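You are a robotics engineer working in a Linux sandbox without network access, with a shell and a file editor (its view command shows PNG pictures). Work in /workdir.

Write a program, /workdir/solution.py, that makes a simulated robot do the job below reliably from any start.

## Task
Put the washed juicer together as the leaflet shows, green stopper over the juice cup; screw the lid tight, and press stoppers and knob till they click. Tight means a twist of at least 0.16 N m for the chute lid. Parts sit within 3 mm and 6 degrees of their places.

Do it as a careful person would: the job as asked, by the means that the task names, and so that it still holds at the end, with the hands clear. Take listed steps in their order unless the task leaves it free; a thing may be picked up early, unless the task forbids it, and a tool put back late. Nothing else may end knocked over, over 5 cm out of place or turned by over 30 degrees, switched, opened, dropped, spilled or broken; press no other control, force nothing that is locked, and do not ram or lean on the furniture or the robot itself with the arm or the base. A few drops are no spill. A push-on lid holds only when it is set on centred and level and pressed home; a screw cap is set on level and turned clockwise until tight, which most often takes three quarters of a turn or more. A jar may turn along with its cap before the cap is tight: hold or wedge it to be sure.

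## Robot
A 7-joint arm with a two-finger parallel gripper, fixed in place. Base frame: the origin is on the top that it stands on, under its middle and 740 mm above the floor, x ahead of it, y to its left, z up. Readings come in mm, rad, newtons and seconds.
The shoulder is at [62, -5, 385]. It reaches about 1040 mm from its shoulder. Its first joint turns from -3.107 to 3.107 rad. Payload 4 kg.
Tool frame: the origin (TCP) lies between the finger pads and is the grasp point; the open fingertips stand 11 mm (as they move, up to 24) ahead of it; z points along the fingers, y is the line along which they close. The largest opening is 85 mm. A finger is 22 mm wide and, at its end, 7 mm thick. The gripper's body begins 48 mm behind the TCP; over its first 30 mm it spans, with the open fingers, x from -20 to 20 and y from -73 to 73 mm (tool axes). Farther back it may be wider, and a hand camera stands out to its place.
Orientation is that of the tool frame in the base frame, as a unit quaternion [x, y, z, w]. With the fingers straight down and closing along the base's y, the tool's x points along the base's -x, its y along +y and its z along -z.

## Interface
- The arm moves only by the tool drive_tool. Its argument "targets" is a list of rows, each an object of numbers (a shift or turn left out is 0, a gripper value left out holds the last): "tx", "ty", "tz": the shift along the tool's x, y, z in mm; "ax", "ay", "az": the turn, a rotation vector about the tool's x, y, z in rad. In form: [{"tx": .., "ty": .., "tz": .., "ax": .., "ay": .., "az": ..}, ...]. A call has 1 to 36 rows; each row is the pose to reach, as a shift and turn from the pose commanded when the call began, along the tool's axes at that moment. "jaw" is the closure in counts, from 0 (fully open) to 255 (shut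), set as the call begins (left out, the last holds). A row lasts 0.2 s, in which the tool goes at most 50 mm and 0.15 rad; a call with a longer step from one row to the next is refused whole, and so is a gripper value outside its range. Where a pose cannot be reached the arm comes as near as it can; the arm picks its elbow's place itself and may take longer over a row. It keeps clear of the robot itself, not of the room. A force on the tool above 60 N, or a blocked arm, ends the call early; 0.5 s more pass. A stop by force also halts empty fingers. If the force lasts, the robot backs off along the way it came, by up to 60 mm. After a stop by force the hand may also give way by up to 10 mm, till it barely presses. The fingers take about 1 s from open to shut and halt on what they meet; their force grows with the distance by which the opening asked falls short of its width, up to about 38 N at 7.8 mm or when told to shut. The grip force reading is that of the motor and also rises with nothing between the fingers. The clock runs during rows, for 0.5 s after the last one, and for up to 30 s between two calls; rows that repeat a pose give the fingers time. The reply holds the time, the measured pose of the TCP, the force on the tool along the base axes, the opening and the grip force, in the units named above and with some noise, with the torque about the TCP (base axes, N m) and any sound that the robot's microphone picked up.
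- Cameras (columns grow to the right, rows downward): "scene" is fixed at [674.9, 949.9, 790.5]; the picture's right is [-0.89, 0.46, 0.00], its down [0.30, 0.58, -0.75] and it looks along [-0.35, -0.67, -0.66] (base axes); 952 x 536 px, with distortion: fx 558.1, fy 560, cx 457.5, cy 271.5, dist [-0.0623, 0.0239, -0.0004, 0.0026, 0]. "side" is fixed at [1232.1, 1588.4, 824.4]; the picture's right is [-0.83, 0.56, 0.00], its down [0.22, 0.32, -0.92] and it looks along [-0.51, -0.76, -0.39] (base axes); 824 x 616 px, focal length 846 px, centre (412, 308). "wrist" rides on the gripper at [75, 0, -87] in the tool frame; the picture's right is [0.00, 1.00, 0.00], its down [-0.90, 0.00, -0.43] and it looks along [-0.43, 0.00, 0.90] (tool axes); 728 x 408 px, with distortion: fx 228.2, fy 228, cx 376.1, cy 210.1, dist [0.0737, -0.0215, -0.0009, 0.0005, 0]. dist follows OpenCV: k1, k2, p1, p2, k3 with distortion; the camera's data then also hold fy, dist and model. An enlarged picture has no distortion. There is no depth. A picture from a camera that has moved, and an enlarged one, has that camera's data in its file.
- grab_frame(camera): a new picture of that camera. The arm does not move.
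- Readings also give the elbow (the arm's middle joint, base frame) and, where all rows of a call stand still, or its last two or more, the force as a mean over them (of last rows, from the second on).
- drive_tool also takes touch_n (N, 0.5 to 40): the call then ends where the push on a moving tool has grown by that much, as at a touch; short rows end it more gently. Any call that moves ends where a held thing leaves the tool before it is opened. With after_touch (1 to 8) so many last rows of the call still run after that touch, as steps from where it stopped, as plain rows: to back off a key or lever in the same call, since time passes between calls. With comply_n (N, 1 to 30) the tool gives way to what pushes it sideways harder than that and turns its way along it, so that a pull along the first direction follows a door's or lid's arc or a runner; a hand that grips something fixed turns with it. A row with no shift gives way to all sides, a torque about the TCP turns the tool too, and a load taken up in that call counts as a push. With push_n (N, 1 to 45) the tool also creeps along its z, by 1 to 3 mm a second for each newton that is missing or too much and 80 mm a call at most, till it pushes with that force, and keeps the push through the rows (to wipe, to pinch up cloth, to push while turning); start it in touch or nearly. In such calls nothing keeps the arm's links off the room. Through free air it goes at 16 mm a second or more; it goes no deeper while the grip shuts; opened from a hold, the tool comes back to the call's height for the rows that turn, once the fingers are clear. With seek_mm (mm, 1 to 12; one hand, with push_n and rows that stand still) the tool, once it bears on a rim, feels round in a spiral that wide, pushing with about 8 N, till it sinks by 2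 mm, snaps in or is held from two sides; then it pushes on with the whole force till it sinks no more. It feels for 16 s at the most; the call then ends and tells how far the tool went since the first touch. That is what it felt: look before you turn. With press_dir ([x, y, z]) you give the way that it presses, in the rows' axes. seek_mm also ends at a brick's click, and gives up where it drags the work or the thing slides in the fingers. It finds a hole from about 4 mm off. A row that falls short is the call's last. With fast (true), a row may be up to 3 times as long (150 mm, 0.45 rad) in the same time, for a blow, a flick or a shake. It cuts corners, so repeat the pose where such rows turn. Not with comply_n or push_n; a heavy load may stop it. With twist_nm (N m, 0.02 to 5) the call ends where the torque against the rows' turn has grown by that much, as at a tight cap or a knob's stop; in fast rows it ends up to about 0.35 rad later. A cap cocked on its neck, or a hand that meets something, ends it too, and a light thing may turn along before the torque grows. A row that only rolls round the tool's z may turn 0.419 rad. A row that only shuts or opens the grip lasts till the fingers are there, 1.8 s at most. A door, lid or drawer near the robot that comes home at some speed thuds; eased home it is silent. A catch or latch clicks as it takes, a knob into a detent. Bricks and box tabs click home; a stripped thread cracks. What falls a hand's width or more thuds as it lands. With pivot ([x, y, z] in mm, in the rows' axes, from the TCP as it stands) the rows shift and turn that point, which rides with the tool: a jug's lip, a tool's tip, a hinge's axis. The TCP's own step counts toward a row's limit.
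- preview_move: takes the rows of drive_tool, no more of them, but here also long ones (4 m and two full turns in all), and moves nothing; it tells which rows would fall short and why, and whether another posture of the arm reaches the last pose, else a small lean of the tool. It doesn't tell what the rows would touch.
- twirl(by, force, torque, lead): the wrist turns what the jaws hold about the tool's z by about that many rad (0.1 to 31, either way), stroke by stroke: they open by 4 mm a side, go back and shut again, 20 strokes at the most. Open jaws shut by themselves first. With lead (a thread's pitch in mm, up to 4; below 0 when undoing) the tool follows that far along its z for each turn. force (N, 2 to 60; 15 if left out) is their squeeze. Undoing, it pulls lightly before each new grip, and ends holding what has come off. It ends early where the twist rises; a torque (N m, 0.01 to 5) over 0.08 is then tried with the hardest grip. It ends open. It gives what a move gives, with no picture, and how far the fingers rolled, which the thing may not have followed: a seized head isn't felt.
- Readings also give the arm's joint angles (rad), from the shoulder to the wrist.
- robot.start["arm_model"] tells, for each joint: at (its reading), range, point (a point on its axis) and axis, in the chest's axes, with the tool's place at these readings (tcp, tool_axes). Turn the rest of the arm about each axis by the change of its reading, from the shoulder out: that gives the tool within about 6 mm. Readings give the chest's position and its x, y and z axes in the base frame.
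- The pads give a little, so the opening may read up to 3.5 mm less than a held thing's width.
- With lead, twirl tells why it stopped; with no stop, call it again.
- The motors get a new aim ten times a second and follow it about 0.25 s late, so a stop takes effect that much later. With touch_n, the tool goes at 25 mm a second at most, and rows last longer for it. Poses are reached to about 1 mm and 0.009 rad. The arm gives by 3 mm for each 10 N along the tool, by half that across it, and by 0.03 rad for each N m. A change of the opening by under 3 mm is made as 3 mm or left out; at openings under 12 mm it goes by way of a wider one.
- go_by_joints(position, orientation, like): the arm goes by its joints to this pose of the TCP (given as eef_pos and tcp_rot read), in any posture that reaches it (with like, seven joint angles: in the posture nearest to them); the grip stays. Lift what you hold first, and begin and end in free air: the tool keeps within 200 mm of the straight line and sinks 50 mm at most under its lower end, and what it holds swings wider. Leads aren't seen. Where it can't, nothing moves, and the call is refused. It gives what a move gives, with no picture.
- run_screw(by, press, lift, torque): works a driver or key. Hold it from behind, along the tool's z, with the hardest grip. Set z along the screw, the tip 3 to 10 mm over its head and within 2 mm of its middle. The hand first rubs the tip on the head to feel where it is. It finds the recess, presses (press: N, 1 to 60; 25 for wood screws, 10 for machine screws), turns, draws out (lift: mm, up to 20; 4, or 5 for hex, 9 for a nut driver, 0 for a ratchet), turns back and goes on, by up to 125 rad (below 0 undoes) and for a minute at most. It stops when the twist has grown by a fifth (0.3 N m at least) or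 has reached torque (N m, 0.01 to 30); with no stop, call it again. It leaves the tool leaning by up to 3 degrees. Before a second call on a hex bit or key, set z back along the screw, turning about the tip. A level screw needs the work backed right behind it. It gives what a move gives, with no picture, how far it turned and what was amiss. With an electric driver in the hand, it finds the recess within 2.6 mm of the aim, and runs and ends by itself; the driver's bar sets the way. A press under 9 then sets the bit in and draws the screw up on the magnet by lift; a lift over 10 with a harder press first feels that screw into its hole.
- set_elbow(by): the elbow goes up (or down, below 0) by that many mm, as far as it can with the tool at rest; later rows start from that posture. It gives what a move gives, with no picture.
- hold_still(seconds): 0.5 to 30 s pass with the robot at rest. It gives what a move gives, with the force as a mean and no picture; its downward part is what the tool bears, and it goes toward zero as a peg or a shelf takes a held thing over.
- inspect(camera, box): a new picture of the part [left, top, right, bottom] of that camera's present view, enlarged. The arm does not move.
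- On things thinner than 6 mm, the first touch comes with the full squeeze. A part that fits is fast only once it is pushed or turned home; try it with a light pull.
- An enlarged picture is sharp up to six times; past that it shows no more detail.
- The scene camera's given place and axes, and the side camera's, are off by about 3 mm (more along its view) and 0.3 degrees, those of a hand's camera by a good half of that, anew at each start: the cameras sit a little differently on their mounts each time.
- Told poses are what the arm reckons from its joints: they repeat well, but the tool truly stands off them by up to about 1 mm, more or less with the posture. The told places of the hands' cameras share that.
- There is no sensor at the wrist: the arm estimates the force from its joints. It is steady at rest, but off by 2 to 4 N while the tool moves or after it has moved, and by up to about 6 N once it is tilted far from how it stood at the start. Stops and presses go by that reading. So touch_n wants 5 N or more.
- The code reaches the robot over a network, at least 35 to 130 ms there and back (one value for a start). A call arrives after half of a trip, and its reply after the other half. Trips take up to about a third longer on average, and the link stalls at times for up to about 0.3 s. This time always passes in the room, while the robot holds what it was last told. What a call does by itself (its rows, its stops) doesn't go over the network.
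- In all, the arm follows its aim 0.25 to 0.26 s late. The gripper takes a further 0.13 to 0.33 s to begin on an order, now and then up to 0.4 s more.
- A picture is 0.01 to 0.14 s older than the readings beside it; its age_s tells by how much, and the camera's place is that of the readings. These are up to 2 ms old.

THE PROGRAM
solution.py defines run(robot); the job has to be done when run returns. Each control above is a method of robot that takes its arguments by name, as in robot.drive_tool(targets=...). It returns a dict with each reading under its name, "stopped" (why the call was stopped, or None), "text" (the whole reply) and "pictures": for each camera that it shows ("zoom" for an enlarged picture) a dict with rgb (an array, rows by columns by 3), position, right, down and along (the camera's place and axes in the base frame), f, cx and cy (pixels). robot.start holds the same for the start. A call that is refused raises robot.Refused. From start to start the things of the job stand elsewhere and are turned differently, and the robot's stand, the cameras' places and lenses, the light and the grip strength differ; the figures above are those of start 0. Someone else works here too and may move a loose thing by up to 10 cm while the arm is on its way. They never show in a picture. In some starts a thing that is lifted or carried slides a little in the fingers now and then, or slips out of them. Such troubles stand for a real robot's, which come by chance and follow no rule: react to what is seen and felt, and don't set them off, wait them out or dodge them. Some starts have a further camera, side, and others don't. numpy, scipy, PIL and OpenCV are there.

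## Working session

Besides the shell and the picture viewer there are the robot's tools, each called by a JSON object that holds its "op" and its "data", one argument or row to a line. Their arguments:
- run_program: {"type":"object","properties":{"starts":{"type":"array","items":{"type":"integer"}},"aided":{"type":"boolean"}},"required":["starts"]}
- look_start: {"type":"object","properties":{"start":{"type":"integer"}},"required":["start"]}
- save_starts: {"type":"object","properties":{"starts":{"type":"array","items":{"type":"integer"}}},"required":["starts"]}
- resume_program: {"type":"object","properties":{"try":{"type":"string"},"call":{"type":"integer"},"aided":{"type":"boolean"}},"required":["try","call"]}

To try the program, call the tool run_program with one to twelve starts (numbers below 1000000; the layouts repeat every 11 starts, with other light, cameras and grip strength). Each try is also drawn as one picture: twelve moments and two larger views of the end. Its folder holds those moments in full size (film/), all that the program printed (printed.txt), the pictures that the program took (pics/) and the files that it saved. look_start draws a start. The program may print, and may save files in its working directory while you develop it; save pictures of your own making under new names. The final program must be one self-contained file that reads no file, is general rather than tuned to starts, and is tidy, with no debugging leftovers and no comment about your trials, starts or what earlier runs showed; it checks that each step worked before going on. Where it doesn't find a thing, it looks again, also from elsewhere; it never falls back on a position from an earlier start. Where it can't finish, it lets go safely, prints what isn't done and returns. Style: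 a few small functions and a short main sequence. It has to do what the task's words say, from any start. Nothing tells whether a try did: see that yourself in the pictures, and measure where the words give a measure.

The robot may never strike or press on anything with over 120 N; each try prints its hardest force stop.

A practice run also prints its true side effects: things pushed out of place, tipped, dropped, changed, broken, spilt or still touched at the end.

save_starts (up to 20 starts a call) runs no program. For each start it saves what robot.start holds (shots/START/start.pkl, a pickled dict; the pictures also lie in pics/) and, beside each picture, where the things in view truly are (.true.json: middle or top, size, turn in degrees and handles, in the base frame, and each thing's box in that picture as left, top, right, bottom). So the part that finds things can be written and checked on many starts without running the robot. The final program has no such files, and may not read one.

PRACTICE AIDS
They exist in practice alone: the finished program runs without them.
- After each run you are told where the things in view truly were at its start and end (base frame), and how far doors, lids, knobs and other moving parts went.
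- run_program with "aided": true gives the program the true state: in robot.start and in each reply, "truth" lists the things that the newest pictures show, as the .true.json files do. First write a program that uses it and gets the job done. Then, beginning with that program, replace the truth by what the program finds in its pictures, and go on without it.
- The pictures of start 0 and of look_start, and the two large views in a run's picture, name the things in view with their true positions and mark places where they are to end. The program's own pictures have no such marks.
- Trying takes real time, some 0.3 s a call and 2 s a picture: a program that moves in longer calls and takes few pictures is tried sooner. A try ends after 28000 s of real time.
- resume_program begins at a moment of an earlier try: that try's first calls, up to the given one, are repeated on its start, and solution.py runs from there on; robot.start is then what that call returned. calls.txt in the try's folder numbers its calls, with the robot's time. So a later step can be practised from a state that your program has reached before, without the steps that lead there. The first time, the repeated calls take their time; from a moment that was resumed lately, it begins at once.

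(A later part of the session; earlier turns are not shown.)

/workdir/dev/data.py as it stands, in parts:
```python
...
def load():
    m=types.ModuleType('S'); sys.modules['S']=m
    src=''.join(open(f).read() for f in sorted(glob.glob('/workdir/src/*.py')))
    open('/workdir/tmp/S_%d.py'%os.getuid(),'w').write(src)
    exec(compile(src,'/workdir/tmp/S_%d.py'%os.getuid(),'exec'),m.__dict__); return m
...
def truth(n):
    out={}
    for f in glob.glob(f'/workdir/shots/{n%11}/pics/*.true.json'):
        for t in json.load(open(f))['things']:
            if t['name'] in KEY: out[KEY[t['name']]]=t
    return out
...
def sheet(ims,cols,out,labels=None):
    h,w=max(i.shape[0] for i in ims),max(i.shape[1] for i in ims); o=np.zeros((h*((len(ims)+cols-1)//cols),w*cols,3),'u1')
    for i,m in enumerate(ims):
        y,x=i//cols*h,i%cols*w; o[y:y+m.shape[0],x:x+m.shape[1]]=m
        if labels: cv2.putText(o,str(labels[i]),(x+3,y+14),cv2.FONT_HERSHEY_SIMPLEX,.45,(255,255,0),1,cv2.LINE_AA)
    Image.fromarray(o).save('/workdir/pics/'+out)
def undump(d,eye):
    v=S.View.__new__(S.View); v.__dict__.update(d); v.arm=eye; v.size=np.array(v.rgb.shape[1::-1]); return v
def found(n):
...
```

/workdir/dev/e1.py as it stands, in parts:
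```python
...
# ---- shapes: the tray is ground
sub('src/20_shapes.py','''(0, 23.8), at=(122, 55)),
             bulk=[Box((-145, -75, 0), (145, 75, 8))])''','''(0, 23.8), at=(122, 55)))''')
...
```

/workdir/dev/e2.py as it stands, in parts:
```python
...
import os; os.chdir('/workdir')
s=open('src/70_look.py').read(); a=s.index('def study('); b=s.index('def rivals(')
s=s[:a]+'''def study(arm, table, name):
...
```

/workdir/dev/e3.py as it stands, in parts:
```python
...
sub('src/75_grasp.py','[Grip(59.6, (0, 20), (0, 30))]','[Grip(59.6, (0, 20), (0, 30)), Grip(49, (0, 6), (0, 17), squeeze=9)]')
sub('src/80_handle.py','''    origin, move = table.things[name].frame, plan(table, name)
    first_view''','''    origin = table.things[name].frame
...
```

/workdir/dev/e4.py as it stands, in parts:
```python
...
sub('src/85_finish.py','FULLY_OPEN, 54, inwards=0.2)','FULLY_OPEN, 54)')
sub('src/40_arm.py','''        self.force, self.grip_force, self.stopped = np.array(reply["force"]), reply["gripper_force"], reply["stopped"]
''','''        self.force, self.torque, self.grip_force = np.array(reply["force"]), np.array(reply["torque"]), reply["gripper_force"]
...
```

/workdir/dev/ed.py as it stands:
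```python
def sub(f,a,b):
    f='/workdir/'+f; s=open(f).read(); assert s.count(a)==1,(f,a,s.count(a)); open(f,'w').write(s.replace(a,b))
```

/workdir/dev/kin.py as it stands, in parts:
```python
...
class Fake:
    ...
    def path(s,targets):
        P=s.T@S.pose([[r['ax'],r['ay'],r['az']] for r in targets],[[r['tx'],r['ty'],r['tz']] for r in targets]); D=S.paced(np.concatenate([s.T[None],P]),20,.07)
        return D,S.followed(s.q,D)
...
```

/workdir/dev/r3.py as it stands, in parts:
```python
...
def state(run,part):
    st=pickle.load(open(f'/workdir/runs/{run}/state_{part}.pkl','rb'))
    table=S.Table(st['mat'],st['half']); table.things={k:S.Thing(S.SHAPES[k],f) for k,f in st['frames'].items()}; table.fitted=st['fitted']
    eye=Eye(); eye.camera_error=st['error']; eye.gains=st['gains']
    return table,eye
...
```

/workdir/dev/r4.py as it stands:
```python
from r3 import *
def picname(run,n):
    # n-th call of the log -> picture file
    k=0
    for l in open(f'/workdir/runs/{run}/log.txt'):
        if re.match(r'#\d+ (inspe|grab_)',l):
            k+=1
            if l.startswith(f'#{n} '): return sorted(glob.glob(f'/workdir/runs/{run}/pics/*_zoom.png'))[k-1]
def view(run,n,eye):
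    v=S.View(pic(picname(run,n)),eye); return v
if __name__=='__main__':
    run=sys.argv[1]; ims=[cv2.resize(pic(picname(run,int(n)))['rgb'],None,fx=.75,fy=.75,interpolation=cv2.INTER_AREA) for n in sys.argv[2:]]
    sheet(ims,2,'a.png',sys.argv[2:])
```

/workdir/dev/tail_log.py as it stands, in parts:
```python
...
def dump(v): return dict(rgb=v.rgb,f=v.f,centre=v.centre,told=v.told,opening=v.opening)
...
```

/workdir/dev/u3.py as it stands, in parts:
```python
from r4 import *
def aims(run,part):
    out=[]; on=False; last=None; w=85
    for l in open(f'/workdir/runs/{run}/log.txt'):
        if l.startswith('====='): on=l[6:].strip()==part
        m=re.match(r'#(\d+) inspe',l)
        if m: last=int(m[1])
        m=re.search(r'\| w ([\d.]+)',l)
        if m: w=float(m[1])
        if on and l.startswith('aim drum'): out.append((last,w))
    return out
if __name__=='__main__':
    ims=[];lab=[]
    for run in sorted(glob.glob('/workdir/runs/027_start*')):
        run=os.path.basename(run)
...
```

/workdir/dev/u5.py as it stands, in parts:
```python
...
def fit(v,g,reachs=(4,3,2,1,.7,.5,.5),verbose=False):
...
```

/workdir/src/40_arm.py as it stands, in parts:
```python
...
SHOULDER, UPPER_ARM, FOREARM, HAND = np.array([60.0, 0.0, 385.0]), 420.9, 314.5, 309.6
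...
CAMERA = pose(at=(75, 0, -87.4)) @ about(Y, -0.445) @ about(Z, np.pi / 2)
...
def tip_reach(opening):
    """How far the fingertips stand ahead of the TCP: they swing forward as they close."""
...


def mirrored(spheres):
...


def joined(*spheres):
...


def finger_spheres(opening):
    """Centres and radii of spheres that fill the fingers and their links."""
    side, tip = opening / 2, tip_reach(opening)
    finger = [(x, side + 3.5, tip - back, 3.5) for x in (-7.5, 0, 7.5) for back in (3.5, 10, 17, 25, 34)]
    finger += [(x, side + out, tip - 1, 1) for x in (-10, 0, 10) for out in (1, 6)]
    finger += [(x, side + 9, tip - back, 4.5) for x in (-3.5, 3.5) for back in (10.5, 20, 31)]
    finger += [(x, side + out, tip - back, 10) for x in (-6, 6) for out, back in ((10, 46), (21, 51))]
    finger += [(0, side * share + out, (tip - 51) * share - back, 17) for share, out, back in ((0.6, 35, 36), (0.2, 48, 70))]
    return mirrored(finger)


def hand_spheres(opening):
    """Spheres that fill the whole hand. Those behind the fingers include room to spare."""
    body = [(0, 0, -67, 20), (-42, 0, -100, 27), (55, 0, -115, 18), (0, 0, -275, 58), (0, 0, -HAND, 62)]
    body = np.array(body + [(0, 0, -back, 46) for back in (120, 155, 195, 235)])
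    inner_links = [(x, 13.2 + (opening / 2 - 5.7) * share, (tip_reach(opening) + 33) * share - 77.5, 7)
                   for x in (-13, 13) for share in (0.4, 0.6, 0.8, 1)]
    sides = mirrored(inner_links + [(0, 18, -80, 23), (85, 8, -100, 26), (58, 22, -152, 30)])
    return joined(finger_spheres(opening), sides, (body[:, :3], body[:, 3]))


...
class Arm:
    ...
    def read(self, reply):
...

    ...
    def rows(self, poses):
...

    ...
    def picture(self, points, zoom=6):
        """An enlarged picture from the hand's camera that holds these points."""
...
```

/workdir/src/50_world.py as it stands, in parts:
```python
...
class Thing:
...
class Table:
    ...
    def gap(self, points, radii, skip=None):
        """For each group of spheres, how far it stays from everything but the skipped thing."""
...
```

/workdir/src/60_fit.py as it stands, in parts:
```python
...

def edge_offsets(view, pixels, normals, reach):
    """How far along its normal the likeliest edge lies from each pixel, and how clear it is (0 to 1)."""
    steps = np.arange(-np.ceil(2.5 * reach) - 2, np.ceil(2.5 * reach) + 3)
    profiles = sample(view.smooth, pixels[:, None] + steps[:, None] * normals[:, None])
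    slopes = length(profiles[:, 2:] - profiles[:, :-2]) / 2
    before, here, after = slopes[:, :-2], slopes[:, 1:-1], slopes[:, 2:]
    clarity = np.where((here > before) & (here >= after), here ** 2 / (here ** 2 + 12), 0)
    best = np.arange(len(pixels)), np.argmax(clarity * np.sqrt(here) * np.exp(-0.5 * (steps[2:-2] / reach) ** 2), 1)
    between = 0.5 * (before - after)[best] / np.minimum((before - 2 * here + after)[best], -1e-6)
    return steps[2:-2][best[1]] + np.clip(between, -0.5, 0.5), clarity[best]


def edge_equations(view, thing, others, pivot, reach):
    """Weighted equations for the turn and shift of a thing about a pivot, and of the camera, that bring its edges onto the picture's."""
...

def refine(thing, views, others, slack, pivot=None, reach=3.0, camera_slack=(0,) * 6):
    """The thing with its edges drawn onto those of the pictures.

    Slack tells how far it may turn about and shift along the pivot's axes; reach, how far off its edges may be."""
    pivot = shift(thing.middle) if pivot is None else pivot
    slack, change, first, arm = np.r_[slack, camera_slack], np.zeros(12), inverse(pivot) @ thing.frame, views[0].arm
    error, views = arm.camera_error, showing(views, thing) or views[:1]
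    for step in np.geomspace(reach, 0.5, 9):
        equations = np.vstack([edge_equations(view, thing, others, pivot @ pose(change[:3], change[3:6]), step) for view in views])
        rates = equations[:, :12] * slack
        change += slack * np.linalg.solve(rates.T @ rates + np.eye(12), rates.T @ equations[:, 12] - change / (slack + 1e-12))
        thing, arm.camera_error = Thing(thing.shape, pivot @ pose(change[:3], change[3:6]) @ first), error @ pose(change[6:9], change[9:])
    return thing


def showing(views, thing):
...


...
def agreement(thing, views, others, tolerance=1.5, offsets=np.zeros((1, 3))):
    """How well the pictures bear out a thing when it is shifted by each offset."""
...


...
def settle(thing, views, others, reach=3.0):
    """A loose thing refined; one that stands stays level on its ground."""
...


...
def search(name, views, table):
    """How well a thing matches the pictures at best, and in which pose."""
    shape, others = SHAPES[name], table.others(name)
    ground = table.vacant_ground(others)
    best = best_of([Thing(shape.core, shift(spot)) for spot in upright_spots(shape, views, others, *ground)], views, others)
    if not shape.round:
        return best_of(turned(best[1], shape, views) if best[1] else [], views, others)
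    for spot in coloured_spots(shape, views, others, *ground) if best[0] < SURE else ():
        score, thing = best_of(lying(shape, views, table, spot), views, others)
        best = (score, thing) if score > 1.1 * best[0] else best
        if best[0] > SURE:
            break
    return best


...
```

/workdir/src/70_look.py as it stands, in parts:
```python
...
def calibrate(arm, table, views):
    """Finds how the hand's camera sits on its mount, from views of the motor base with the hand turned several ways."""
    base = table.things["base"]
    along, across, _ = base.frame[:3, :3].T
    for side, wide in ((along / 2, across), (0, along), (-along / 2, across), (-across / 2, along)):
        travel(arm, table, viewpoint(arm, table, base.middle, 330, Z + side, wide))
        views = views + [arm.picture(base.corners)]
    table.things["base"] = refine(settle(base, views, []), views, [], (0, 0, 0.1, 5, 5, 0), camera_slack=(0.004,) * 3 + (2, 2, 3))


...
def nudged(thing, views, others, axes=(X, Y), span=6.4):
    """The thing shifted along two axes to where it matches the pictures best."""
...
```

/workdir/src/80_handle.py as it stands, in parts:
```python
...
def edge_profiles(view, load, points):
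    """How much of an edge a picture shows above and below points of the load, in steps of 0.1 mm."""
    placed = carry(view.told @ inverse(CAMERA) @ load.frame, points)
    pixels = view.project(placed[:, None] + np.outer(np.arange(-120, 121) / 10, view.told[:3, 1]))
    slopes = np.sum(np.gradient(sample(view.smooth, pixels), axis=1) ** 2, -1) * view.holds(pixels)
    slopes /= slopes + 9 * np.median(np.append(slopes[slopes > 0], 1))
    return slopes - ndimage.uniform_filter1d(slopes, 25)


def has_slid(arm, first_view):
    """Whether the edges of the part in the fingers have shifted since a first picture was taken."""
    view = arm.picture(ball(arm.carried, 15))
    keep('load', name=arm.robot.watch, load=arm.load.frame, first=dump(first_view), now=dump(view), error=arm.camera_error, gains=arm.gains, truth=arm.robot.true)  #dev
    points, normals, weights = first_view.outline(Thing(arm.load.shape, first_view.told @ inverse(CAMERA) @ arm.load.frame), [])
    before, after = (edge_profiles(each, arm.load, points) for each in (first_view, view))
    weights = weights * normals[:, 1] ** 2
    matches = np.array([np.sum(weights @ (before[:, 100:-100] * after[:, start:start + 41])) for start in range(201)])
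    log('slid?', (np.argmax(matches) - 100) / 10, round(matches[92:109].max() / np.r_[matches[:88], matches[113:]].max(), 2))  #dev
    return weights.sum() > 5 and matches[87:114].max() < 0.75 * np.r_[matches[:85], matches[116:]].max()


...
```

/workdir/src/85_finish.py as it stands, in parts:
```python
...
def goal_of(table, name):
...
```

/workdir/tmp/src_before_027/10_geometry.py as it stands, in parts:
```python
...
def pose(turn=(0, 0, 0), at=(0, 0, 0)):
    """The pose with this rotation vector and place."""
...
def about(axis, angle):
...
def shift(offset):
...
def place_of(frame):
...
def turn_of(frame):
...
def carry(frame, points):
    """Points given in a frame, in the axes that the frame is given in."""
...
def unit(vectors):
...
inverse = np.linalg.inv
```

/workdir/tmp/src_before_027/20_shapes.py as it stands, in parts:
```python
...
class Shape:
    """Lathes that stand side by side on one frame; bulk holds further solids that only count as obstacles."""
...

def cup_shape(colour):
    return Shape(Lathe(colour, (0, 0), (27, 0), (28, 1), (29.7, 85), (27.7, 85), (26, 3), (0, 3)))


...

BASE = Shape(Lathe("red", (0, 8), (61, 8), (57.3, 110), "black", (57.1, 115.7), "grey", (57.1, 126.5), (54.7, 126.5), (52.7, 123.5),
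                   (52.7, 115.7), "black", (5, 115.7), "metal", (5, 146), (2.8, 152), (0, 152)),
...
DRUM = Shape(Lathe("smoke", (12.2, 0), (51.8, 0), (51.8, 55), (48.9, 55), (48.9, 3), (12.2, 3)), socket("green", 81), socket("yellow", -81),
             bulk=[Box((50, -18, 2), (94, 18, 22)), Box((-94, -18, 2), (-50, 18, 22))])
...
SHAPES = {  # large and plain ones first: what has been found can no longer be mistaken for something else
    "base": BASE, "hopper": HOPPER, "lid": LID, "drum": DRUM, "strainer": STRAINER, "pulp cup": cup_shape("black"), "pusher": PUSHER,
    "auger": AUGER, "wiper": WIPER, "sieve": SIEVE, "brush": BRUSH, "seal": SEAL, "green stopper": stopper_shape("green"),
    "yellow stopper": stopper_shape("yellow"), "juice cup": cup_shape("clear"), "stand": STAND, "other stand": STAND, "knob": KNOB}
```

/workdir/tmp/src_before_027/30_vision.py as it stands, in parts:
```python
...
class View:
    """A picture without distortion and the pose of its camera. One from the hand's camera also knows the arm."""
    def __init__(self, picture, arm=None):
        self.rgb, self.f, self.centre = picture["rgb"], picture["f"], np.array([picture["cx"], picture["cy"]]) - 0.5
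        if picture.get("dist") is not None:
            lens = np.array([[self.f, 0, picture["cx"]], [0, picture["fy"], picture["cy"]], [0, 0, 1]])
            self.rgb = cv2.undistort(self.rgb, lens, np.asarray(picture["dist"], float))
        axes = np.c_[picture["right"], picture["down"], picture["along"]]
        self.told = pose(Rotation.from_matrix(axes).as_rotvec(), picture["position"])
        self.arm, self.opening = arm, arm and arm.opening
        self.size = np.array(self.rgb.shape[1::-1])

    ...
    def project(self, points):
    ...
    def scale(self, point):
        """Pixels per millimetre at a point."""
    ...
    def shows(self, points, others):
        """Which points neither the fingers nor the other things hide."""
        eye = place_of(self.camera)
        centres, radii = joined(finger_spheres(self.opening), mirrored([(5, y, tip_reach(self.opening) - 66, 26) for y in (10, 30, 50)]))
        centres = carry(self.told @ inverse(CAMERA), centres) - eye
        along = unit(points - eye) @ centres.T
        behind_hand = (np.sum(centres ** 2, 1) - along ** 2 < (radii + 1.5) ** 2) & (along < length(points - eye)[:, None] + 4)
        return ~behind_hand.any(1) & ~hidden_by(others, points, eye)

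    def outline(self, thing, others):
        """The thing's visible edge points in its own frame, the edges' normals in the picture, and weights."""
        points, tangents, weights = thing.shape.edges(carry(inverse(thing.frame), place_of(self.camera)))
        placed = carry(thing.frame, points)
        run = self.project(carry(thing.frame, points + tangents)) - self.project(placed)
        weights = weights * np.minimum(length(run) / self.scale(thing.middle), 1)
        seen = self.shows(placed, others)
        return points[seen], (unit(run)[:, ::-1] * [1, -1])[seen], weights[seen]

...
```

```bash
cd /workdir; cp -r src tmp/src_027
cd dev; cat ed.py; python3 - <<'EOF'
from ed import sub
sub('20_shapes.py','''def cup_shape(colour):''','''class Pads:
    """The edges of the wide open finger pads that the hand's camera sees against the background, in the tool's frame."""
    ends = np.array([[(10.4, 43.5, 8.5), (10.4, 48, 8.5)], [(-4, 42.5, 11), (6, 42.5, 11)], [(-10.6, 42.5, 1), (-10.6, 42.5, -20)]])
    ends, middle = np.vstack([ends, ends * [1, -1, 1]]), np.zeros(3)

    def edges(self, eye):
        points = np.linspace(self.ends[:, 0], self.ends[:, 1], 8)
        return np.vstack(points), np.vstack(unit(np.gradient(points, axis=0))), np.full(points.size // 3, 20.0)


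def cup_shape(colour):''')
sub('20_shapes.py','''BASE = Shape(''','''PADS = Pads()
BASE = Shape(''')
sub('30_vision.py','''        self.arm, self.opening = arm, arm and arm.opening
''','''        self.arm, self.opening, self.tool = arm, arm and arm.opening, self.told @ inverse(CAMERA)
''')
sub('30_vision.py','''        centres, radii = joined(finger_spheres(self.opening), mirrored([(5, y, tip_reach(self.opening) - 66, 26) for y in (10, 30, 50)]))
        centres = carry(self.told @ inverse(CAMERA), centres) - eye
''','''        centres, radii = gripper_spheres(self.opening)
        centres = carry(self.tool, centres) - eye
''')
sub('30_vision.py','''        seen = self.shows(placed, others)
''','''        seen = self.shows(placed, others) | (thing.shape is PADS)
''')
sub('40_arm.py','''def finger_spheres(opening):
    """Centres and radii of spheres that fill the fingers and their links."""''','''def gripper_spheres(opening):
    """Centres and radii of spheres that fill the fingers, their links and the palm."""''')
sub('40_arm.py','''    return mirrored(finger)
''','''    finger += [(x, 13.2 + (side - 5.7) * share, (tip + 33) * share - 77.5, 7) for x in (-13, 13) for share in (0.4, 0.6, 0.8, 1)]
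    return mirrored(finger + [(0, 0, -67, 20), (0, 18, -80, 23)])
''')
sub('40_arm.py','''    body = [(0, 0, -67, 20), (-42, 0, -100, 27), (55, 0, -115, 18), (0, 0, -275, 58), (0, 0, -HAND, 62)]''','''    body = [(-42, 0, -100, 27), (55, 0, -115, 18), (0, 0, -275, 58), (0, 0, -HAND, 62)]''')
sub('40_arm.py','''    inner_links = [(x, 13.2 + (opening / 2 - 5.7) * share, (tip_reach(opening) + 33) * share - 77.5, 7)
                   for x in (-13, 13) for share in (0.4, 0.6, 0.8, 1)]
    sides = mirrored(inner_links + [(0, 18, -80, 23), (85, 8, -100, 26), (58, 22, -152, 30)])
    return joined(finger_spheres(opening), sides, (body[:, :3], body[:, 3]))''','''    return joined(gripper_spheres(opening), mirrored([(85, 8, -100, 26), (58, 22, -152, 30)]), (body[:, :3], body[:, 3]))''')
sub('60_fit.py','''def refine(thing, views, others, slack, pivot=None, reach=3.0, camera_slack=(0,) * 6):
    """The thing with its edges drawn onto those of the pictures.

    Slack tells how far it may turn about and shift along the pivot's axes; reach, how far off its edges may be."""
    pivot = shift(thing.middle) if pivot is None else pivot
    slack, change, first, arm = np.r_[slack, camera_slack], np.zeros(12), inverse(pivot) @ thing.frame, views[0].arm
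    error, views = arm.camera_error, showing(views, thing) or views[:1]
    for step in np.geomspace(reach, 0.5, 9):
        equations = np.vstack([edge_equations(view, thing, others, pivot @ pose(change[:3], change[3:6]), step) for view in views])
''','''def refine(thing, views, others, slack, reach=3.0, pad_views=()):
    """The thing with its edges drawn onto those of the pictures. Given pictures of the finger pads, the camera's mount is fitted too.

    Slack tells how far the thing may turn about and shift along the base's axes; reach, how far off its edges may be."""
    slack, change, pivot = np.r_[slack, MOUNT_SLACK * bool(pad_views)], np.zeros(12), shift(thing.middle)
    arm, first = views[0].arm, inverse(pivot) @ thing.frame
    error, views = arm.camera_error, showing(views, thing) or views[:1]
    for step in np.geomspace(reach, 0.5, 9):
        equations = [edge_equations(view, thing, others, pivot @ pose(change[:3], change[3:6]), step) for view in views]
        equations += [edge_equations(view, Thing(PADS, view.tool), [], pivot, step) * (np.arange(13) >= 6) for view in pad_views]
        equations = np.vstack(equations)
''')
sub('60_fit.py','''def edge_offsets(''','''MOUNT_SLACK = np.array([0.003, 0.003, 0.003, 2, 2, 3])  # how far the hand's camera may be turned and shifted on its mount
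SURE = 0.55  # an agreement that leaves no doubt


def edge_offsets(''')
sub('60_fit.py','''    return best


SURE = 0.55
''','''    return best

''')
sub('70_look.py','''    """Finds how the hand's camera sits on its mount, from views of the motor base with the hand turned several ways."""
    base = table.things["base"]
''','''    """Finds how the hand's camera sits on its mount, from the finger pads and from the motor base with the hand turned several ways."""
    base, pad_views = table.things["base"], []
''')
sub('70_look.py','''        views = views + [arm.picture(base.corners)]
    table.things["base"] = refine(settle(base, views, []), views, [], (0, 0, 0.1, 5, 5, 0), camera_slack=(0.004,) * 3 + (2, 2, 3))''','''        views = views + [arm.picture(base.corners)]
        pad_views.append(arm.picture(carry(arm.tool, 1.2 * np.vstack(PADS.ends))))
    table.things["base"] = refine(settle(base, views, []), views, [], (0, 0, 0.1, 5, 5, 0), 4, pad_views)''')
sub('80_handle.py','''carry(view.told @ inverse(CAMERA) @ load.frame, points)''','''carry(view.tool @ load.frame, points)''')
sub('80_handle.py','''first_view.told @ inverse(CAMERA) @ arm.load.frame''','''first_view.tool @ arm.load.frame''')
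EOF
grep -n "pivot=\|finger_spheres\|refine(" ../src/*.py; sed -i 's/v.size=np.array(v.rgb.shape\[1::-1\]); return v/v.size=np.array(v.rgb.shape[1::-1]); v.tool=v.told@S.inverse(S.CAMERA); return v/' data.py; grep -n "inspe" ../runs/027_start71/log.txt | head -16 | cut -c1-100
```

```text
def sub(f,a,b):
    f='/workdir/'+f; s=open(f).read(); assert s.count(a)==1,(f,a,s.count(a)); open(f,'w').write(s.replace(a,b))
../src/30_vision.py:72:        centres, radii = joined(finger_spheres(self.opening), mirrored([(5, y, tip_reach(self.opening) - 66, 26) for y in (10, 30, 50)]))
../src/40_arm.py:28:def finger_spheres(opening):
../src/40_arm.py:46:    return joined(finger_spheres(opening), sides, (body[:, :3], body[:, 3]))
../src/60_fit.py:30:def refine(thing, views, others, slack, pivot=None, reach=3.0, camera_slack=(0,) * 6):
../src/60_fit.py:129:        return refine(thing, views, others, (0, 0, 0.1, 5, 5, 0), reach=reach)
../src/60_fit.py:130:    thing = refine(thing, views, others, (0.2, 0.2, 0.2, 5, 5, 2), reach=reach)
../src/70_look.py:57:    table.things["base"] = refine(settle(base, views, []), views, [], (0, 0, 0.1, 5, 5, 0), camera_slack=(0.004,) * 3 + (2, 2, 3))
../src/80_handle.py:58:    seen = refine(thing, [view], table.others(name), (0, 0, 0, 1.5, 1.5, 0.5), reach=1.5)
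../src/80_handle.py:98:    seen = refine(thing, [view], table.others(name) + [arm.carried] * bool(arm.load), (0, 0, 0, 1.5, 1.5, 0.5), reach=2)
../src/85_finish.py:23:    fits = [refine(guess, views, others, (0.05, 0.05, 0.05, 3, 3, 3), reach=2.5) for guess in guesses]
3:#3 inspe box=[259, 88, 519, 234]  
5:#5 inspe box=[240, 90, 499, 235]  
7:#7 inspe box=[257, 88, 517, 234]  
9:#9 inspe box=[242, 89, 500, 234]  
11:#11 inspe box=[256, 89, 517, 235]  
13:#13 inspe box=[242, 90, 501, 235]  
15:#15 inspe box=[247, 87, 510, 235]  
17:#17 inspe box=[244, 91, 504, 237]  
20:#20 inspe box=[235, 88, 496, 234]  TRUE [126.0, 407.0, 133.0] tilt 0 yaw 90.0
23:#23 inspe box=[240, 88, 503, 235]  
25:#25 inspe box=[221, 47, 531, 220]  
27:#27 inspe box=[292, 110, 467, 208]  
29:#29 inspe box=[228, 43, 534, 215]  
31:#31 inspe box=[277, 106, 473, 215]  
54:#33 inspe box=[318, 126, 440, 194]  TRUE [475.0, -147.0, 22.0] tilt 0 yaw -135.0
56:#35 inspe box=[317, 125, 438, 193]  TRUE [475.0, -147.0, 22.0] tilt 0 yaw -135.0Traceback (most recent call last):
  File "<stdin>", line 2, in <module>
  File "/workdir/dev/ed.py", line 2, in sub
    f='/workdir/'+f; s=open(f).read(); assert s.count(a)==1,(f,a,s.count(a)); open(f,'w').write(s.replace(a,b))
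                       ~~~~^^^
FileNotFoundError: [Errno 2] No such file or directory: '/workdir/20_shapes.py'
```

```bash
cd /workdir/dev; cat > ed.py <<'EOF'
import os
def sub(f,a,b):
    f='/workdir/'+f if os.path.exists('/workdir/'+f) else '/workdir/src/'+f
    s=open(f).read(); assert s.count(a)==1,(f,a,s.count(a)); open(f,'w').write(s.replace(a,b))
EOF
cat > ../tmp/edit1.py <<'EOF'
from ed import sub
sub('20_shapes.py','''def cup_shape(colour):''','''class Pads:
    """The edges of the wide open finger pads that the hand's camera sees against the background, in the tool's frame."""
    ends = np.array([[(10.4, 43.5, 8.5), (10.4, 48, 8.5)], [(-4, 42.5, 11), (6, 42.5, 11)], [(-10.6, 42.5, 1), (-10.6, 42.5, -20)]])
    ends, middle = np.vstack([ends, ends * [1, -1, 1]]), np.zeros(3)

    def edges(self, eye):
        points = np.linspace(self.ends[:, 0], self.ends[:, 1], 8)
        return np.vstack(points), np.vstack(unit(np.gradient(points, axis=0))), np.full(points.size // 3, 20.0)


def cup_shape(colour):''')
sub('20_shapes.py','''BASE = Shape(''','''PADS = Pads()
BASE = Shape(''')
sub('30_vision.py','''        self.arm, self.opening = arm, arm and arm.opening
''','''        self.arm, self.opening, self.tool = arm, arm and arm.opening, self.told @ inverse(CAMERA)
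''')
sub('30_vision.py','''        centres, radii = joined(finger_spheres(self.opening), mirrored([(5, y, tip_reach(self.opening) - 66, 26) for y in (10, 30, 50)]))
        centres = carry(self.told @ inverse(CAMERA), centres) - eye
''','''        centres, radii = gripper_spheres(self.opening)
        centres = carry(self.tool, centres) - eye
''')
sub('30_vision.py','''        seen = self.shows(placed, others)
''','''        seen = self.shows(placed, others) | (thing.shape is PADS)
''')
sub('40_arm.py','''def finger_spheres(opening):
    """Centres and radii of spheres that fill the fingers and their links."""''','''def gripper_spheres(opening):
    """Centres and radii of spheres that fill the fingers, their links and the palm."""''')
sub('40_arm.py','''    return mirrored(finger)
''','''    finger += [(x, 13.2 + (side - 5.7) * share, (tip + 33) * share - 77.5, 7) for x in (-13, 13) for share in (0.4, 0.6, 0.8, 1)]
    return mirrored(finger + [(0, 0, -67, 20), (0, 18, -80, 23)])
''')
sub('40_arm.py','''    body = [(0, 0, -67, 20), (-42, 0, -100, 27), (55, 0, -115, 18), (0, 0, -275, 58), (0, 0, -HAND, 62)]''','''    body = [(-42, 0, -100, 27), (55, 0, -115, 18), (0, 0, -275, 58), (0, 0, -HAND, 62)]''')
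sub('40_arm.py','''    inner_links = [(x, 13.2 + (opening / 2 - 5.7) * share, (tip_reach(opening) + 33) * share - 77.5, 7)
                   for x in (-13, 13) for share in (0.4, 0.6, 0.8, 1)]
    sides = mirrored(inner_links + [(0, 18, -80, 23), (85, 8, -100, 26), (58, 22, -152, 30)])
    return joined(finger_spheres(opening), sides, (body[:, :3], body[:, 3]))''','''    return joined(gripper_spheres(opening), mirrored([(85, 8, -100, 26), (58, 22, -152, 30)]), (body[:, :3], body[:, 3]))''')
sub('60_fit.py','''def refine(thing, views, others, slack, pivot=None, reach=3.0, camera_slack=(0,) * 6):
    """The thing with its edges drawn onto those of the pictures.

    Slack tells how far it may turn about and shift along the pivot's axes; reach, how far off its edges may be."""
    pivot = shift(thing.middle) if pivot is None else pivot
    slack, change, first, arm = np.r_[slack, camera_slack], np.zeros(12), inverse(pivot) @ thing.frame, views[0].arm
    error, views = arm.camera_error, showing(views, thing) or views[:1]
    for step in np.geomspace(reach, 0.5, 9):
        equations = np.vstack([edge_equations(view, thing, others, pivot @ pose(change[:3], change[3:6]), step) for view in views])
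''','''def refine(thing, views, others, slack, reach=3.0, pad_views=()):
    """The thing with its edges drawn onto those of the pictures. Given pictures of the finger pads, the camera's mount is fitted too.

    Slack tells how far the thing may turn about and shift along the base's axes; reach, how far off its edges may be."""
    slack, change, pivot = np.r_[slack, MOUNT_SLACK * bool(pad_views)], np.zeros(12), shift(thing.middle)
    arm, first = views[0].arm, inverse(pivot) @ thing.frame
    error, views = arm.camera_error, showing(views, thing) or views[:1]
    for step in np.geomspace(reach, 0.5, 9):
        equations = [edge_equations(view, thing, others, pivot @ pose(change[:3], change[3:6]), step) for view in views]
        equations += [edge_equations(view, Thing(PADS, view.tool), [], pivot, step) * (np.arange(13) >= 6) for view in pad_views]
        equations = np.vstack(equations)
''')
sub('60_fit.py','''def edge_offsets(''','''MOUNT_SLACK = np.array([0.003, 0.003, 0.003, 2, 2, 3])  # how far the hand's camera may be turned and shifted on its mount
SURE = 0.55  # an agreement that leaves no doubt


def edge_offsets(''')
sub('60_fit.py','''    return best


SURE = 0.55
''','''    return best

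''')
sub('70_look.py','''    """Finds how the hand's camera sits on its mount, from views of the motor base with the hand turned several ways."""
    base = table.things["base"]
''','''    """Finds how the hand's camera sits on its mount, from the finger pads and from the motor base with the hand turned several ways."""
    base, pad_views = table.things["base"], []
''')
sub('70_look.py','''        views = views + [arm.picture(base.corners)]
    table.things["base"] = refine(settle(base, views, []), views, [], (0, 0, 0.1, 5, 5, 0), camera_slack=(0.004,) * 3 + (2, 2, 3))''','''        views = views + [arm.picture(base.corners)]
        pad_views.append(arm.picture(carry(arm.tool, 1.2 * np.vstack(PADS.ends))))
    table.things["base"] = refine(settle(base, views, []), views, [], (0, 0, 0.1, 5, 5, 0), 4, pad_views)''')
sub('80_handle.py','''carry(view.told @ inverse(CAMERA) @ load.frame, points)''','''carry(view.tool @ load.frame, points)''')
sub('80_handle.py','''first_view.told @ inverse(CAMERA) @ arm.load.frame''','''first_view.tool @ arm.load.frame''')
EOF
PYTHONPATH=. python3 ../tmp/edit1.py
export OMP_NUM_THREADS=1 OPENBLAS_NUM_THREADS=1; cat > u6.py <<'EOF'
from r4 import *
import u5
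TB={}
for n in range(11):
    T=truth(n)
    if 'base' in T: TB[n]=T['base']['centre']
print(TB)
seen=set(); rows=[]
for run in sorted(glob.glob('/workdir/runs/02[2-7]_start*'))[::-1]:
    if not os.path.exists(run+'/state_survey.pkl') or run[-2:] in seen: continue
    seen.add(run[-2:]); n=int(run[-2:])
    st=pickle.load(open(run+'/state_survey.pkl','rb')); e=Eye(); e.gains=st['gains']
    vs=[S.View(pic(f),e) for f in sorted(glob.glob(run+'/pics/*_zoom.png'))[:14]]
    w=S.View(pic(run+'/pics/000_wrist.png'),e)
    b0=S.Thing(S.BASE,st['frames']['base'])
    b=S.refine(S.settle(b0,vs,[]),vs,[],(0,0,.1,5,5,0),4,[w]*4)
    d,_=u5.fit(w,[7,9.5,-11,42.5])
    t=np.array(TB.get(n%11,[np.nan]*3))[:2]
    print(run[-11:],n%11,'old',b0.middle[:2]-t,'new',b.middle[:2]-t,'fingers',d-[.42,0,1.5],'old cam',S.place_of(st['error']),S.turn_of(st['error'])*1e3,'new',S.place_of(e.camera_error),S.turn_of(e.camera_error)*1e3,flush=True)
    rows.append(np.r_[b0.middle[:2]-t,b.middle[:2]-t])
    pickle.dump((e.camera_error,b.frame),open(f'/workdir/tmp/cal_{n}.pkl','wb'))
print(np.sqrt(np.nanmean(np.array(rows)**2,0)))
EOF
timeout 550 python3 u6.py
```

```text
{0: [302.0, 97.0, 88.0], 1: [297.0, -252.0, 88.0], 2: [302.0, 147.0, 88.0], 3: [352.0, 247.0, 88.0], 5: [352.0, 147.0, 88.0], 6: [424.0, -74.0, 88.0], 7: [424.0, -74.0, 88.0], 8: [452.0, 197.0, 88.0], 9: [352.0, 197.0, 88.0], 10: [353.0, -74.0, 88.0]}
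027_start81 4 old [nan nan] new [nan nan] fingers [-0.02  0.    0.01] old cam [ 0.72 -0.93 -1.82] [ 1.57 -2.97  3.38] new [ 0.5  -1.11 -1.74] [ 1.03 -1.94  1.38]
027_start80 3 old [0.19 1.05] new [0.12 1.12] fingers [-0.02 -0.    0.  ] old cam [-0.24 -0.79 -0.38] [ 3.14 -2.16 -1.56] new [ 0.06 -0.53 -0.6 ] [ 3.77 -2.82 -1.95]
027_start76 10 old [-1.04 -0.76] new [-1.02 -0.74] fingers [ 0.    0.   -0.03] old cam [ 0.38 -1.36  0.47] [ 2.13  1.11 -0.63] new [ 0.08 -1.39  0.38] [1.91 1.62 0.8 ]
027_start75 9 old [ 1.69 -0.07] new [ 1.66 -0.11] fingers [-0.03  0.    0.02] old cam [-1.47 -1.06 -2.39] [-1.31  0.94  1.49] new [-1.35 -0.74 -2.76] [-0.8   0.77  0.63]
027_start74 8 old [0.4  0.32] new [0.39 0.34] fingers [-0.   -0.   -0.03] old cam [ 0.69 -0.19 -0.49] [ 3.2  -0.62  0.52] new [ 1.02 -0.03 -0.05] [ 3.93 -1.58  0.5 ]
027_start71 5 old [-0.83  0.58] new [-0.2  -0.12] fingers [-0.02 -0.    0.01] old cam [-0.07 -0.92  0.37] [ 1.55 -2.28  0.68] new [-1.33 -1.82  0.02] [ 0.87 -0.61  0.34]
027_start67 1 old [0.01 0.08] new [0.03 0.07] fingers [-0.01  0.01 -0.02] old cam [0.68 1.92 0.48] [ 1.41 -1.21  3.23] new [0.73 1.82 0.43] [ 1.11 -1.43  3.5 ]
027_start66 0 old [-1.38 -1.73] new [-0.51 -0.85] fingers [-0.03 -0.    0.01] old cam [-0.51 -0.02 -2.49] [1.83 4.47 1.03] new [ 1.06 -0.62 -2.68] [2.49 2.78 0.01]
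027_start63 8 old [-0.55 -0.69] new [0.05 0.48] fingers [ 0.    0.   -0.03] old cam [ 0.12 -0.09 -2.27] [1.98 1.03 1.89] new [ 1.14 -0.56 -2.19] [ 3.74 -0.19  2.34]
027_start60 5 old [0.3  0.33] new [0.28 0.33] fingers [-0.02  0.01  0.  ] old cam [ 0.64 -1.6  -0.32] [0.92 1.46 0.6 ] new [ 0.26 -1.66 -0.61] [0.64 2.01 2.5 ]
026_start73 7 old [-0.18 -0.26] new [-0.15 -0.31] fingers [-0.02 -0.   -0.01] old cam [-1.51  0.06  3.88] [0.63 1.18 0.9 ] new [-1.25 -0.29  4.2 ] [0.03 0.55 0.69]
026_start68 2 old [-0.67 -0.63] new [-0.69 -0.65] fingers [-0.03 -0.02  0.03] old cam [-0.56  0.81 -0.79] [ 2.6   3.19 -2.25] new [ 0.16  0.78 -0.99] [ 2.24  0.99 -1.1 ]
026_start65 10 old [-0.87 -0.12] new [-0.88 -0.1 ] fingers [-0.02 -0.    0.  ] old cam [ 0.13 -0.05  1.67] [ 2.46 -2.83  1.39] new [-0.21  0.05  1.82] [ 2.76 -1.89  1.33]
023_start61 6 old [-0.6   0.18] new [-0.58  0.16] fingers [-0.03  0.    0.  ] old cam [-0.53  0.09  2.01] [ 1.92  0.45 -0.47] new [-0.34 -0.14  2.04] [ 1.42 -0.12 -0.17]
023_start59 4 old [nan nan] new [nan nan] fingers [ 0.01  0.02 -0.05] old cam [-0.67 -0.12  0.51] [ 1.52 -3.62  1.56] new [-1.16 -0.15  0.74] [ 1.33 -2.12 -1.19]
023_start58 3 old [-0.48  1.11] new [-0.5   1.07] fingers [-0.03 -0.01  0.  ] old cam [-0.36  0.5  -1.19] [-2.23  0.15 -1.23] new [ 0.01  0.39 -1.23] [-2.6  -1.01 -0.23]
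022_start53 9 old [-0.6   0.18] new [-0.64  0.14] fingers [-0.02  0.   -0.01] old cam [-0.66  0.56  0.57] [-0.32 -3.27 -1.24] new [-0.45  0.61  0.65] [-0.19 -3.93 -0.89]
022_start51 7 old [0.13 0.04] new [0.08 0.14] fingers [-0.01  0.   -0.  ] old cam [ 0.58 -0.35  0.95] [ 0.22 -1.25 -0.98] new [0.36 0.07 0.58] [ 0.79 -0.66 -1.35]
022_start48 4 old [nan nan] new [nan nan] fingers [-0.    0.01 -0.02] old cam [ 0.54 -0.39  1.74] [-1.49  0.67  2.16] new [0.18 0.07 1.81] [-0.35  1.75  1.65]
022_start47 3 old [ 0.3  -0.67] new [ 0.21 -0.69] fingers [-0.02 -0.01  0.  ] old cam [-0.03  0.2   4.22] [-0.18  2.41  1.07] new [0.11 0.42 4.22] [0.04 1.19 5.11]
022_start45 1 old [ 0.33 -0.07] new [ 0.21 -0.03] fingers [-0.02 -0.01  0.  ] old cam [-1.19 -0.56  2.35] [ 0.13  3.49 -1.97] new [-0.37 -0.39  2.38] [ 0.48  1.67 -2.57]
022_start13 2 old [ 0.31 -0.51] new [ 0.25 -0.48] fingers [-0.01 -0.   -0.  ] old cam [-1.65 -0.11 -3.66] [-0.37  0.31  1.9 ] new [-1.28 -0.04 -3.61] [-0.3  -1.18  4.09]
[0.71 0.66 0.6  0.54]
```

```bash
cd /workdir/dev; export OMP_NUM_THREADS=1 OPENBLAS_NUM_THREADS=1; cat > u7.py <<'EOF'
from u3 import *
rng=np.random.default_rng(0)
def variants(d,v,others,at):
    out=[]
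    out.append(S.refine(d,[v],others,(0,0,0,1.5,1.5,.5),2))
    out.append(S.refine(d,[v],others,(0,0,.025,1.5,1.5,.5),3.5))
    t=max((S.Thing(d.shape,d.frame@S.about(S.Z,a)) for a in np.arange(-5,6)*.012),key=lambda t:S.agreement(t,[v],others,1)[0])
    out.append(S.refine(t,[v],others,(0,0,.02,1.5,1.5,.5),2.5))
    t=S.nudged(d,[v],others,span=4)
    out.append(S.refine(t,[v],others,(0,0,.02,1.5,1.5,.5),2))
    return np.array([S.carry(t.frame,at)[:2] for t in out])
allr=[]
for run in sorted(glob.glob('/workdir/runs/027_start*')):
    run=os.path.basename(run)
    for part,prev,k in (('yellow stopper','drum',2),('green stopper','yellow stopper',1)):
        table,eye=state(run,prev); eye.camera_error=pickle.load(open(f'/workdir/tmp/cal_{run[-2:]}.pkl','rb'))[0]
        n,w=aims(run,part)[-1]; eye.opening=w
        v=view(run,n,eye); d=table.things['drum']; at=S.DRUM.lathes[k].at+S.Z*34
        table.things[part]=S.Thing(S.SHAPES[part],S.goal_of(table,part)@S.shift(S.Z*37))
        others=table.others('drum')
        R=[]
        for i in range(9):
            p=d if i==0 else S.Thing(d.shape,d.frame@S.pose(S.Z*rng.uniform(-.04,.04),np.r_[rng.uniform(-1.5,1.5,2),0]))
            R.append((variants(p,v,others,at)-S.carry(d.frame,at)[:2])@d.frame[:2,:2])
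        R=np.array(R); med=np.median(R[:,1:].reshape(-1,2),0)
        e=np.abs(R-med).max(0); allr.append(np.sqrt(((R-med)**2).mean(0)))
        print(run[-2:],part[:3],'median',med,'unperturbed',R[0].round(1).tolist(),'worst',e.round(1).tolist(),flush=True)
print(np.sqrt((np.array(allr)**2).mean(0)))
EOF
timeout 570 python3 u7.py
```

```text
60 yel median [1.83 0.91] unperturbed [[0.9, 0.8], [1.2, 0.9], [1.2, 0.9], [2.7, 0.6]] worst [[1.7, 4.1], [1.7, 3.9], [1.7, 0.1], [1.5, 3.8]]
60 gre median [0.81 0.33] unperturbed [[0.8, 0.3], [0.8, 0.3], [0.8, 0.3], [1.0, 0.3]] worst [[1.0, 3.1], [0.9, 3.2], [0.1, 0.1], [2.9, 3.6]]
63 yel median [ 1.38 -0.75] unperturbed [[0.6, -0.5], [0.9, -0.7], [1.1, -0.8], [2.0, -0.9]] worst [[1.2, 3.4], [1.2, 0.3], [1.2, 0.3], [1.4, 2.8]]
63 gre median [1.39 0.61] unperturbed [[0.8, 0.2], [0.7, 0.3], [0.8, 0.3], [3.2, 1.4]] worst [[1.6, 2.7], [1.0, 0.4], [1.0, 0.5], [4.5, 3.9]]
66 yel median [ 1.78 -0.64] unperturbed [[0.8, -0.6], [1.1, -0.6], [1.2, -0.6], [3.1, -0.9]] worst [[1.0, 3.4], [0.7, 0.2], [1.0, 0.2], [2.4, 1.5]]
66 gre median [-0.33  0.37] unperturbed [[-0.3, -0.1], [-0.4, 0.3], [-0.3, 0.3], [-0.3, 0.3]] worst [[0.6, 2.4], [0.4, 0.2], [0.4, 0.1], [0.6, 0.4]]
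67 yel median [1.29 1.13] unperturbed [[0.3, 0.8], [0.7, 0.9], [0.7, 0.9], [3.7, 1.7]] worst [[1.6, 3.3], [1.4, 0.5], [1.5, 0.5], [2.9, 3.3]]
67 gre median [ 0.55 -2.08] unperturbed [[0.5, -1.9], [0.5, -2.0], [0.4, -2.1], [0.6, -2.1]] worst [[2.1, 6.6], [1.5, 6.7], [0.2, 0.1], [3.2, 2.2]]
71 yel median [ 1.22 -1.45] unperturbed [[1.4, -1.2], [0.6, -1.4], [0.6, -1.4], [2.5, -1.6]] worst [[1.1, 4.3], [1.1, 4.4], [1.1, 0.0], [2.2, 0.4]]
71 gre median [ 0.87 -1.49] unperturbed [[-0.0, -0.5], [0.4, -1.8], [1.0, -4.5], [-2.7, 4.1]] worst [[2.9, 5.6], [1.5, 5.6], [2.5, 5.6], [3.5, 6.5]]
74 yel median [2.14 0.59] unperturbed [[1.3, 0.7], [1.2, 0.7], [1.3, 0.9], [3.3, 0.2]] worst [[0.9, 3.8], [0.9, 4.6], [0.8, 2.9], [1.8, 3.6]]
74 gre median [1.92 0.87] unperturbed [[1.5, 0.4], [1.8, 0.7], [1.7, 0.7], [3.0, 0.9]] worst [[1.0, 3.5], [1.0, 4.1], [0.4, 0.4], [1.6, 2.8]]
75 yel median [0.74 1.71] unperturbed [[0.5, 1.5], [0.5, 1.4], [0.6, 1.6], [3.4, 3.0]] worst [[1.2, 4.3], [1.0, 3.4], [1.0, 0.5], [3.1, 5.0]]
75 gre median [1.34 0.12] unperturbed [[1.3, 0.1], [1.3, 0.1], [1.3, 0.1], [1.5, 0.2]] worst [[3.8, 3.3], [3.8, 2.8], [2.7, 5.7], [6.3, 5.1]]
76 yel median [-0.02 -0.13] unperturbed [[-0.2, -0.2], [-0.2, -0.2], [-0.2, -0.2], [3.1, 0.7]] worst [[2.1, 3.0], [1.9, 2.0], [2.1, 0.2], [4.8, 3.0]]
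76 gre median [0.17 1.25] unperturbed [[0.1, 1.2], [0.2, 1.2], [0.2, 1.3], [0.2, 1.3]] worst [[1.4, 4.5], [1.5, 5.0], [0.2, 0.1], [2.7, 1.5]]
80 yel median [0.79 1.3 ] unperturbed [[-0.1, 0.8], [0.3, 1.2], [0.5, 1.3], [3.6, 2.9]] worst [[1.4, 3.8], [1.4, 0.7], [1.2, 0.5], [3.4, 2.7]]
80 gre median [1.49 0.41] unperturbed [[1.3, 0.4], [1.2, 0.3], [1.2, 0.3], [2.0, 0.5]] worst [[0.6, 3.8], [0.4, 0.1], [0.4, 0.1], [1.4, 0.5]]
81 yel median [1.73 0.25] unperturbed [[0.7, 0.3], [0.8, 0.3], [0.7, 0.3], [4.2, -0.1]] worst [[1.3, 2.4], [1.4, 0.1], [1.4, 0.1], [3.1, 0.4]]
81 gre median [ 0.42 -1.23] unperturbed [[0.4, -1.2], [0.4, -1.2], [0.4, -1.2], [4.6, -0.9]] worst [[0.8, 3.3], [0.7, 3.1], [0.2, 0.0], [4.2, 6.1]]
[[0.81 2.06]
 [0.68 1.53]
 [0.61 1.06]
 [2.   1.8 ]]
```

```bash
cd /workdir/dev; export OMP_NUM_THREADS=1 OPENBLAS_NUM_THREADS=1; cat > u8.py <<'EOF'
from u3 import *
ims=[];lab=[]
for r,part in (('71','green stopper'),('75','green stopper'),('67','green stopper'),('60','yellow stopper'),('81','yellow stopper'),('74','green stopper')):
    run='027_start'+r; prev,k=('drum',2) if part[0]=='y' else ('yellow stopper',1)
    table,eye=state(run,prev); eye.camera_error=pickle.load(open(f'/workdir/tmp/cal_{r}.pkl','rb'))[0]
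    n,w=aims(run,part)[-1]; eye.opening=w
    v=view(run,n,eye); d=table.things['drum']
    table.things[part]=S.Thing(S.SHAPES[part],S.goal_of(table,part)@S.shift(S.Z*37)); others=table.others('drum')
    t=max((S.Thing(d.shape,d.frame@S.about(S.Z,a)) for a in np.arange(-5,6)*.012),key=lambda t:S.agreement(t,[v],others,1)[0])
    t=S.refine(t,[v],others,(0,0,.02,1.5,1.5,.5),2.5)
    c=v.project(S.carry(t.frame,S.DRUM.lathes[k].at+S.Z*30)); rad=22*v.scale(S.carry(t.frame,S.DRUM.lathes[k].at)); size=480
    kk=size/2/rad; M=np.array([[kk,0,size/2-kk*c[0]],[0,kk,size/2-kk*c[1]]])
    im=cv2.warpAffine(v.rgb,M,(size,size),flags=cv2.INTER_CUBIC); im=np.uint8(255*(im/255.)**.7)
    p,_,wt=v.outline(t,others)
    for (x,y),q in zip(v.project(S.carry(t.frame,p))*kk+M[:,2],wt):
        if abs(x)<5000 and abs(y)<5000: cv2.circle(im,(int(round(x*16)),int(round(y*16))),28,(255,0,255) if q>.5 else (0,255,255),-1,cv2.LINE_AA,4)
    ims.append(im); lab.append(r+part[:3])
sheet(ims,3,'a.png',lab)
EOF
timeout 300 python3 u8.py
```

```text
(no output)
```

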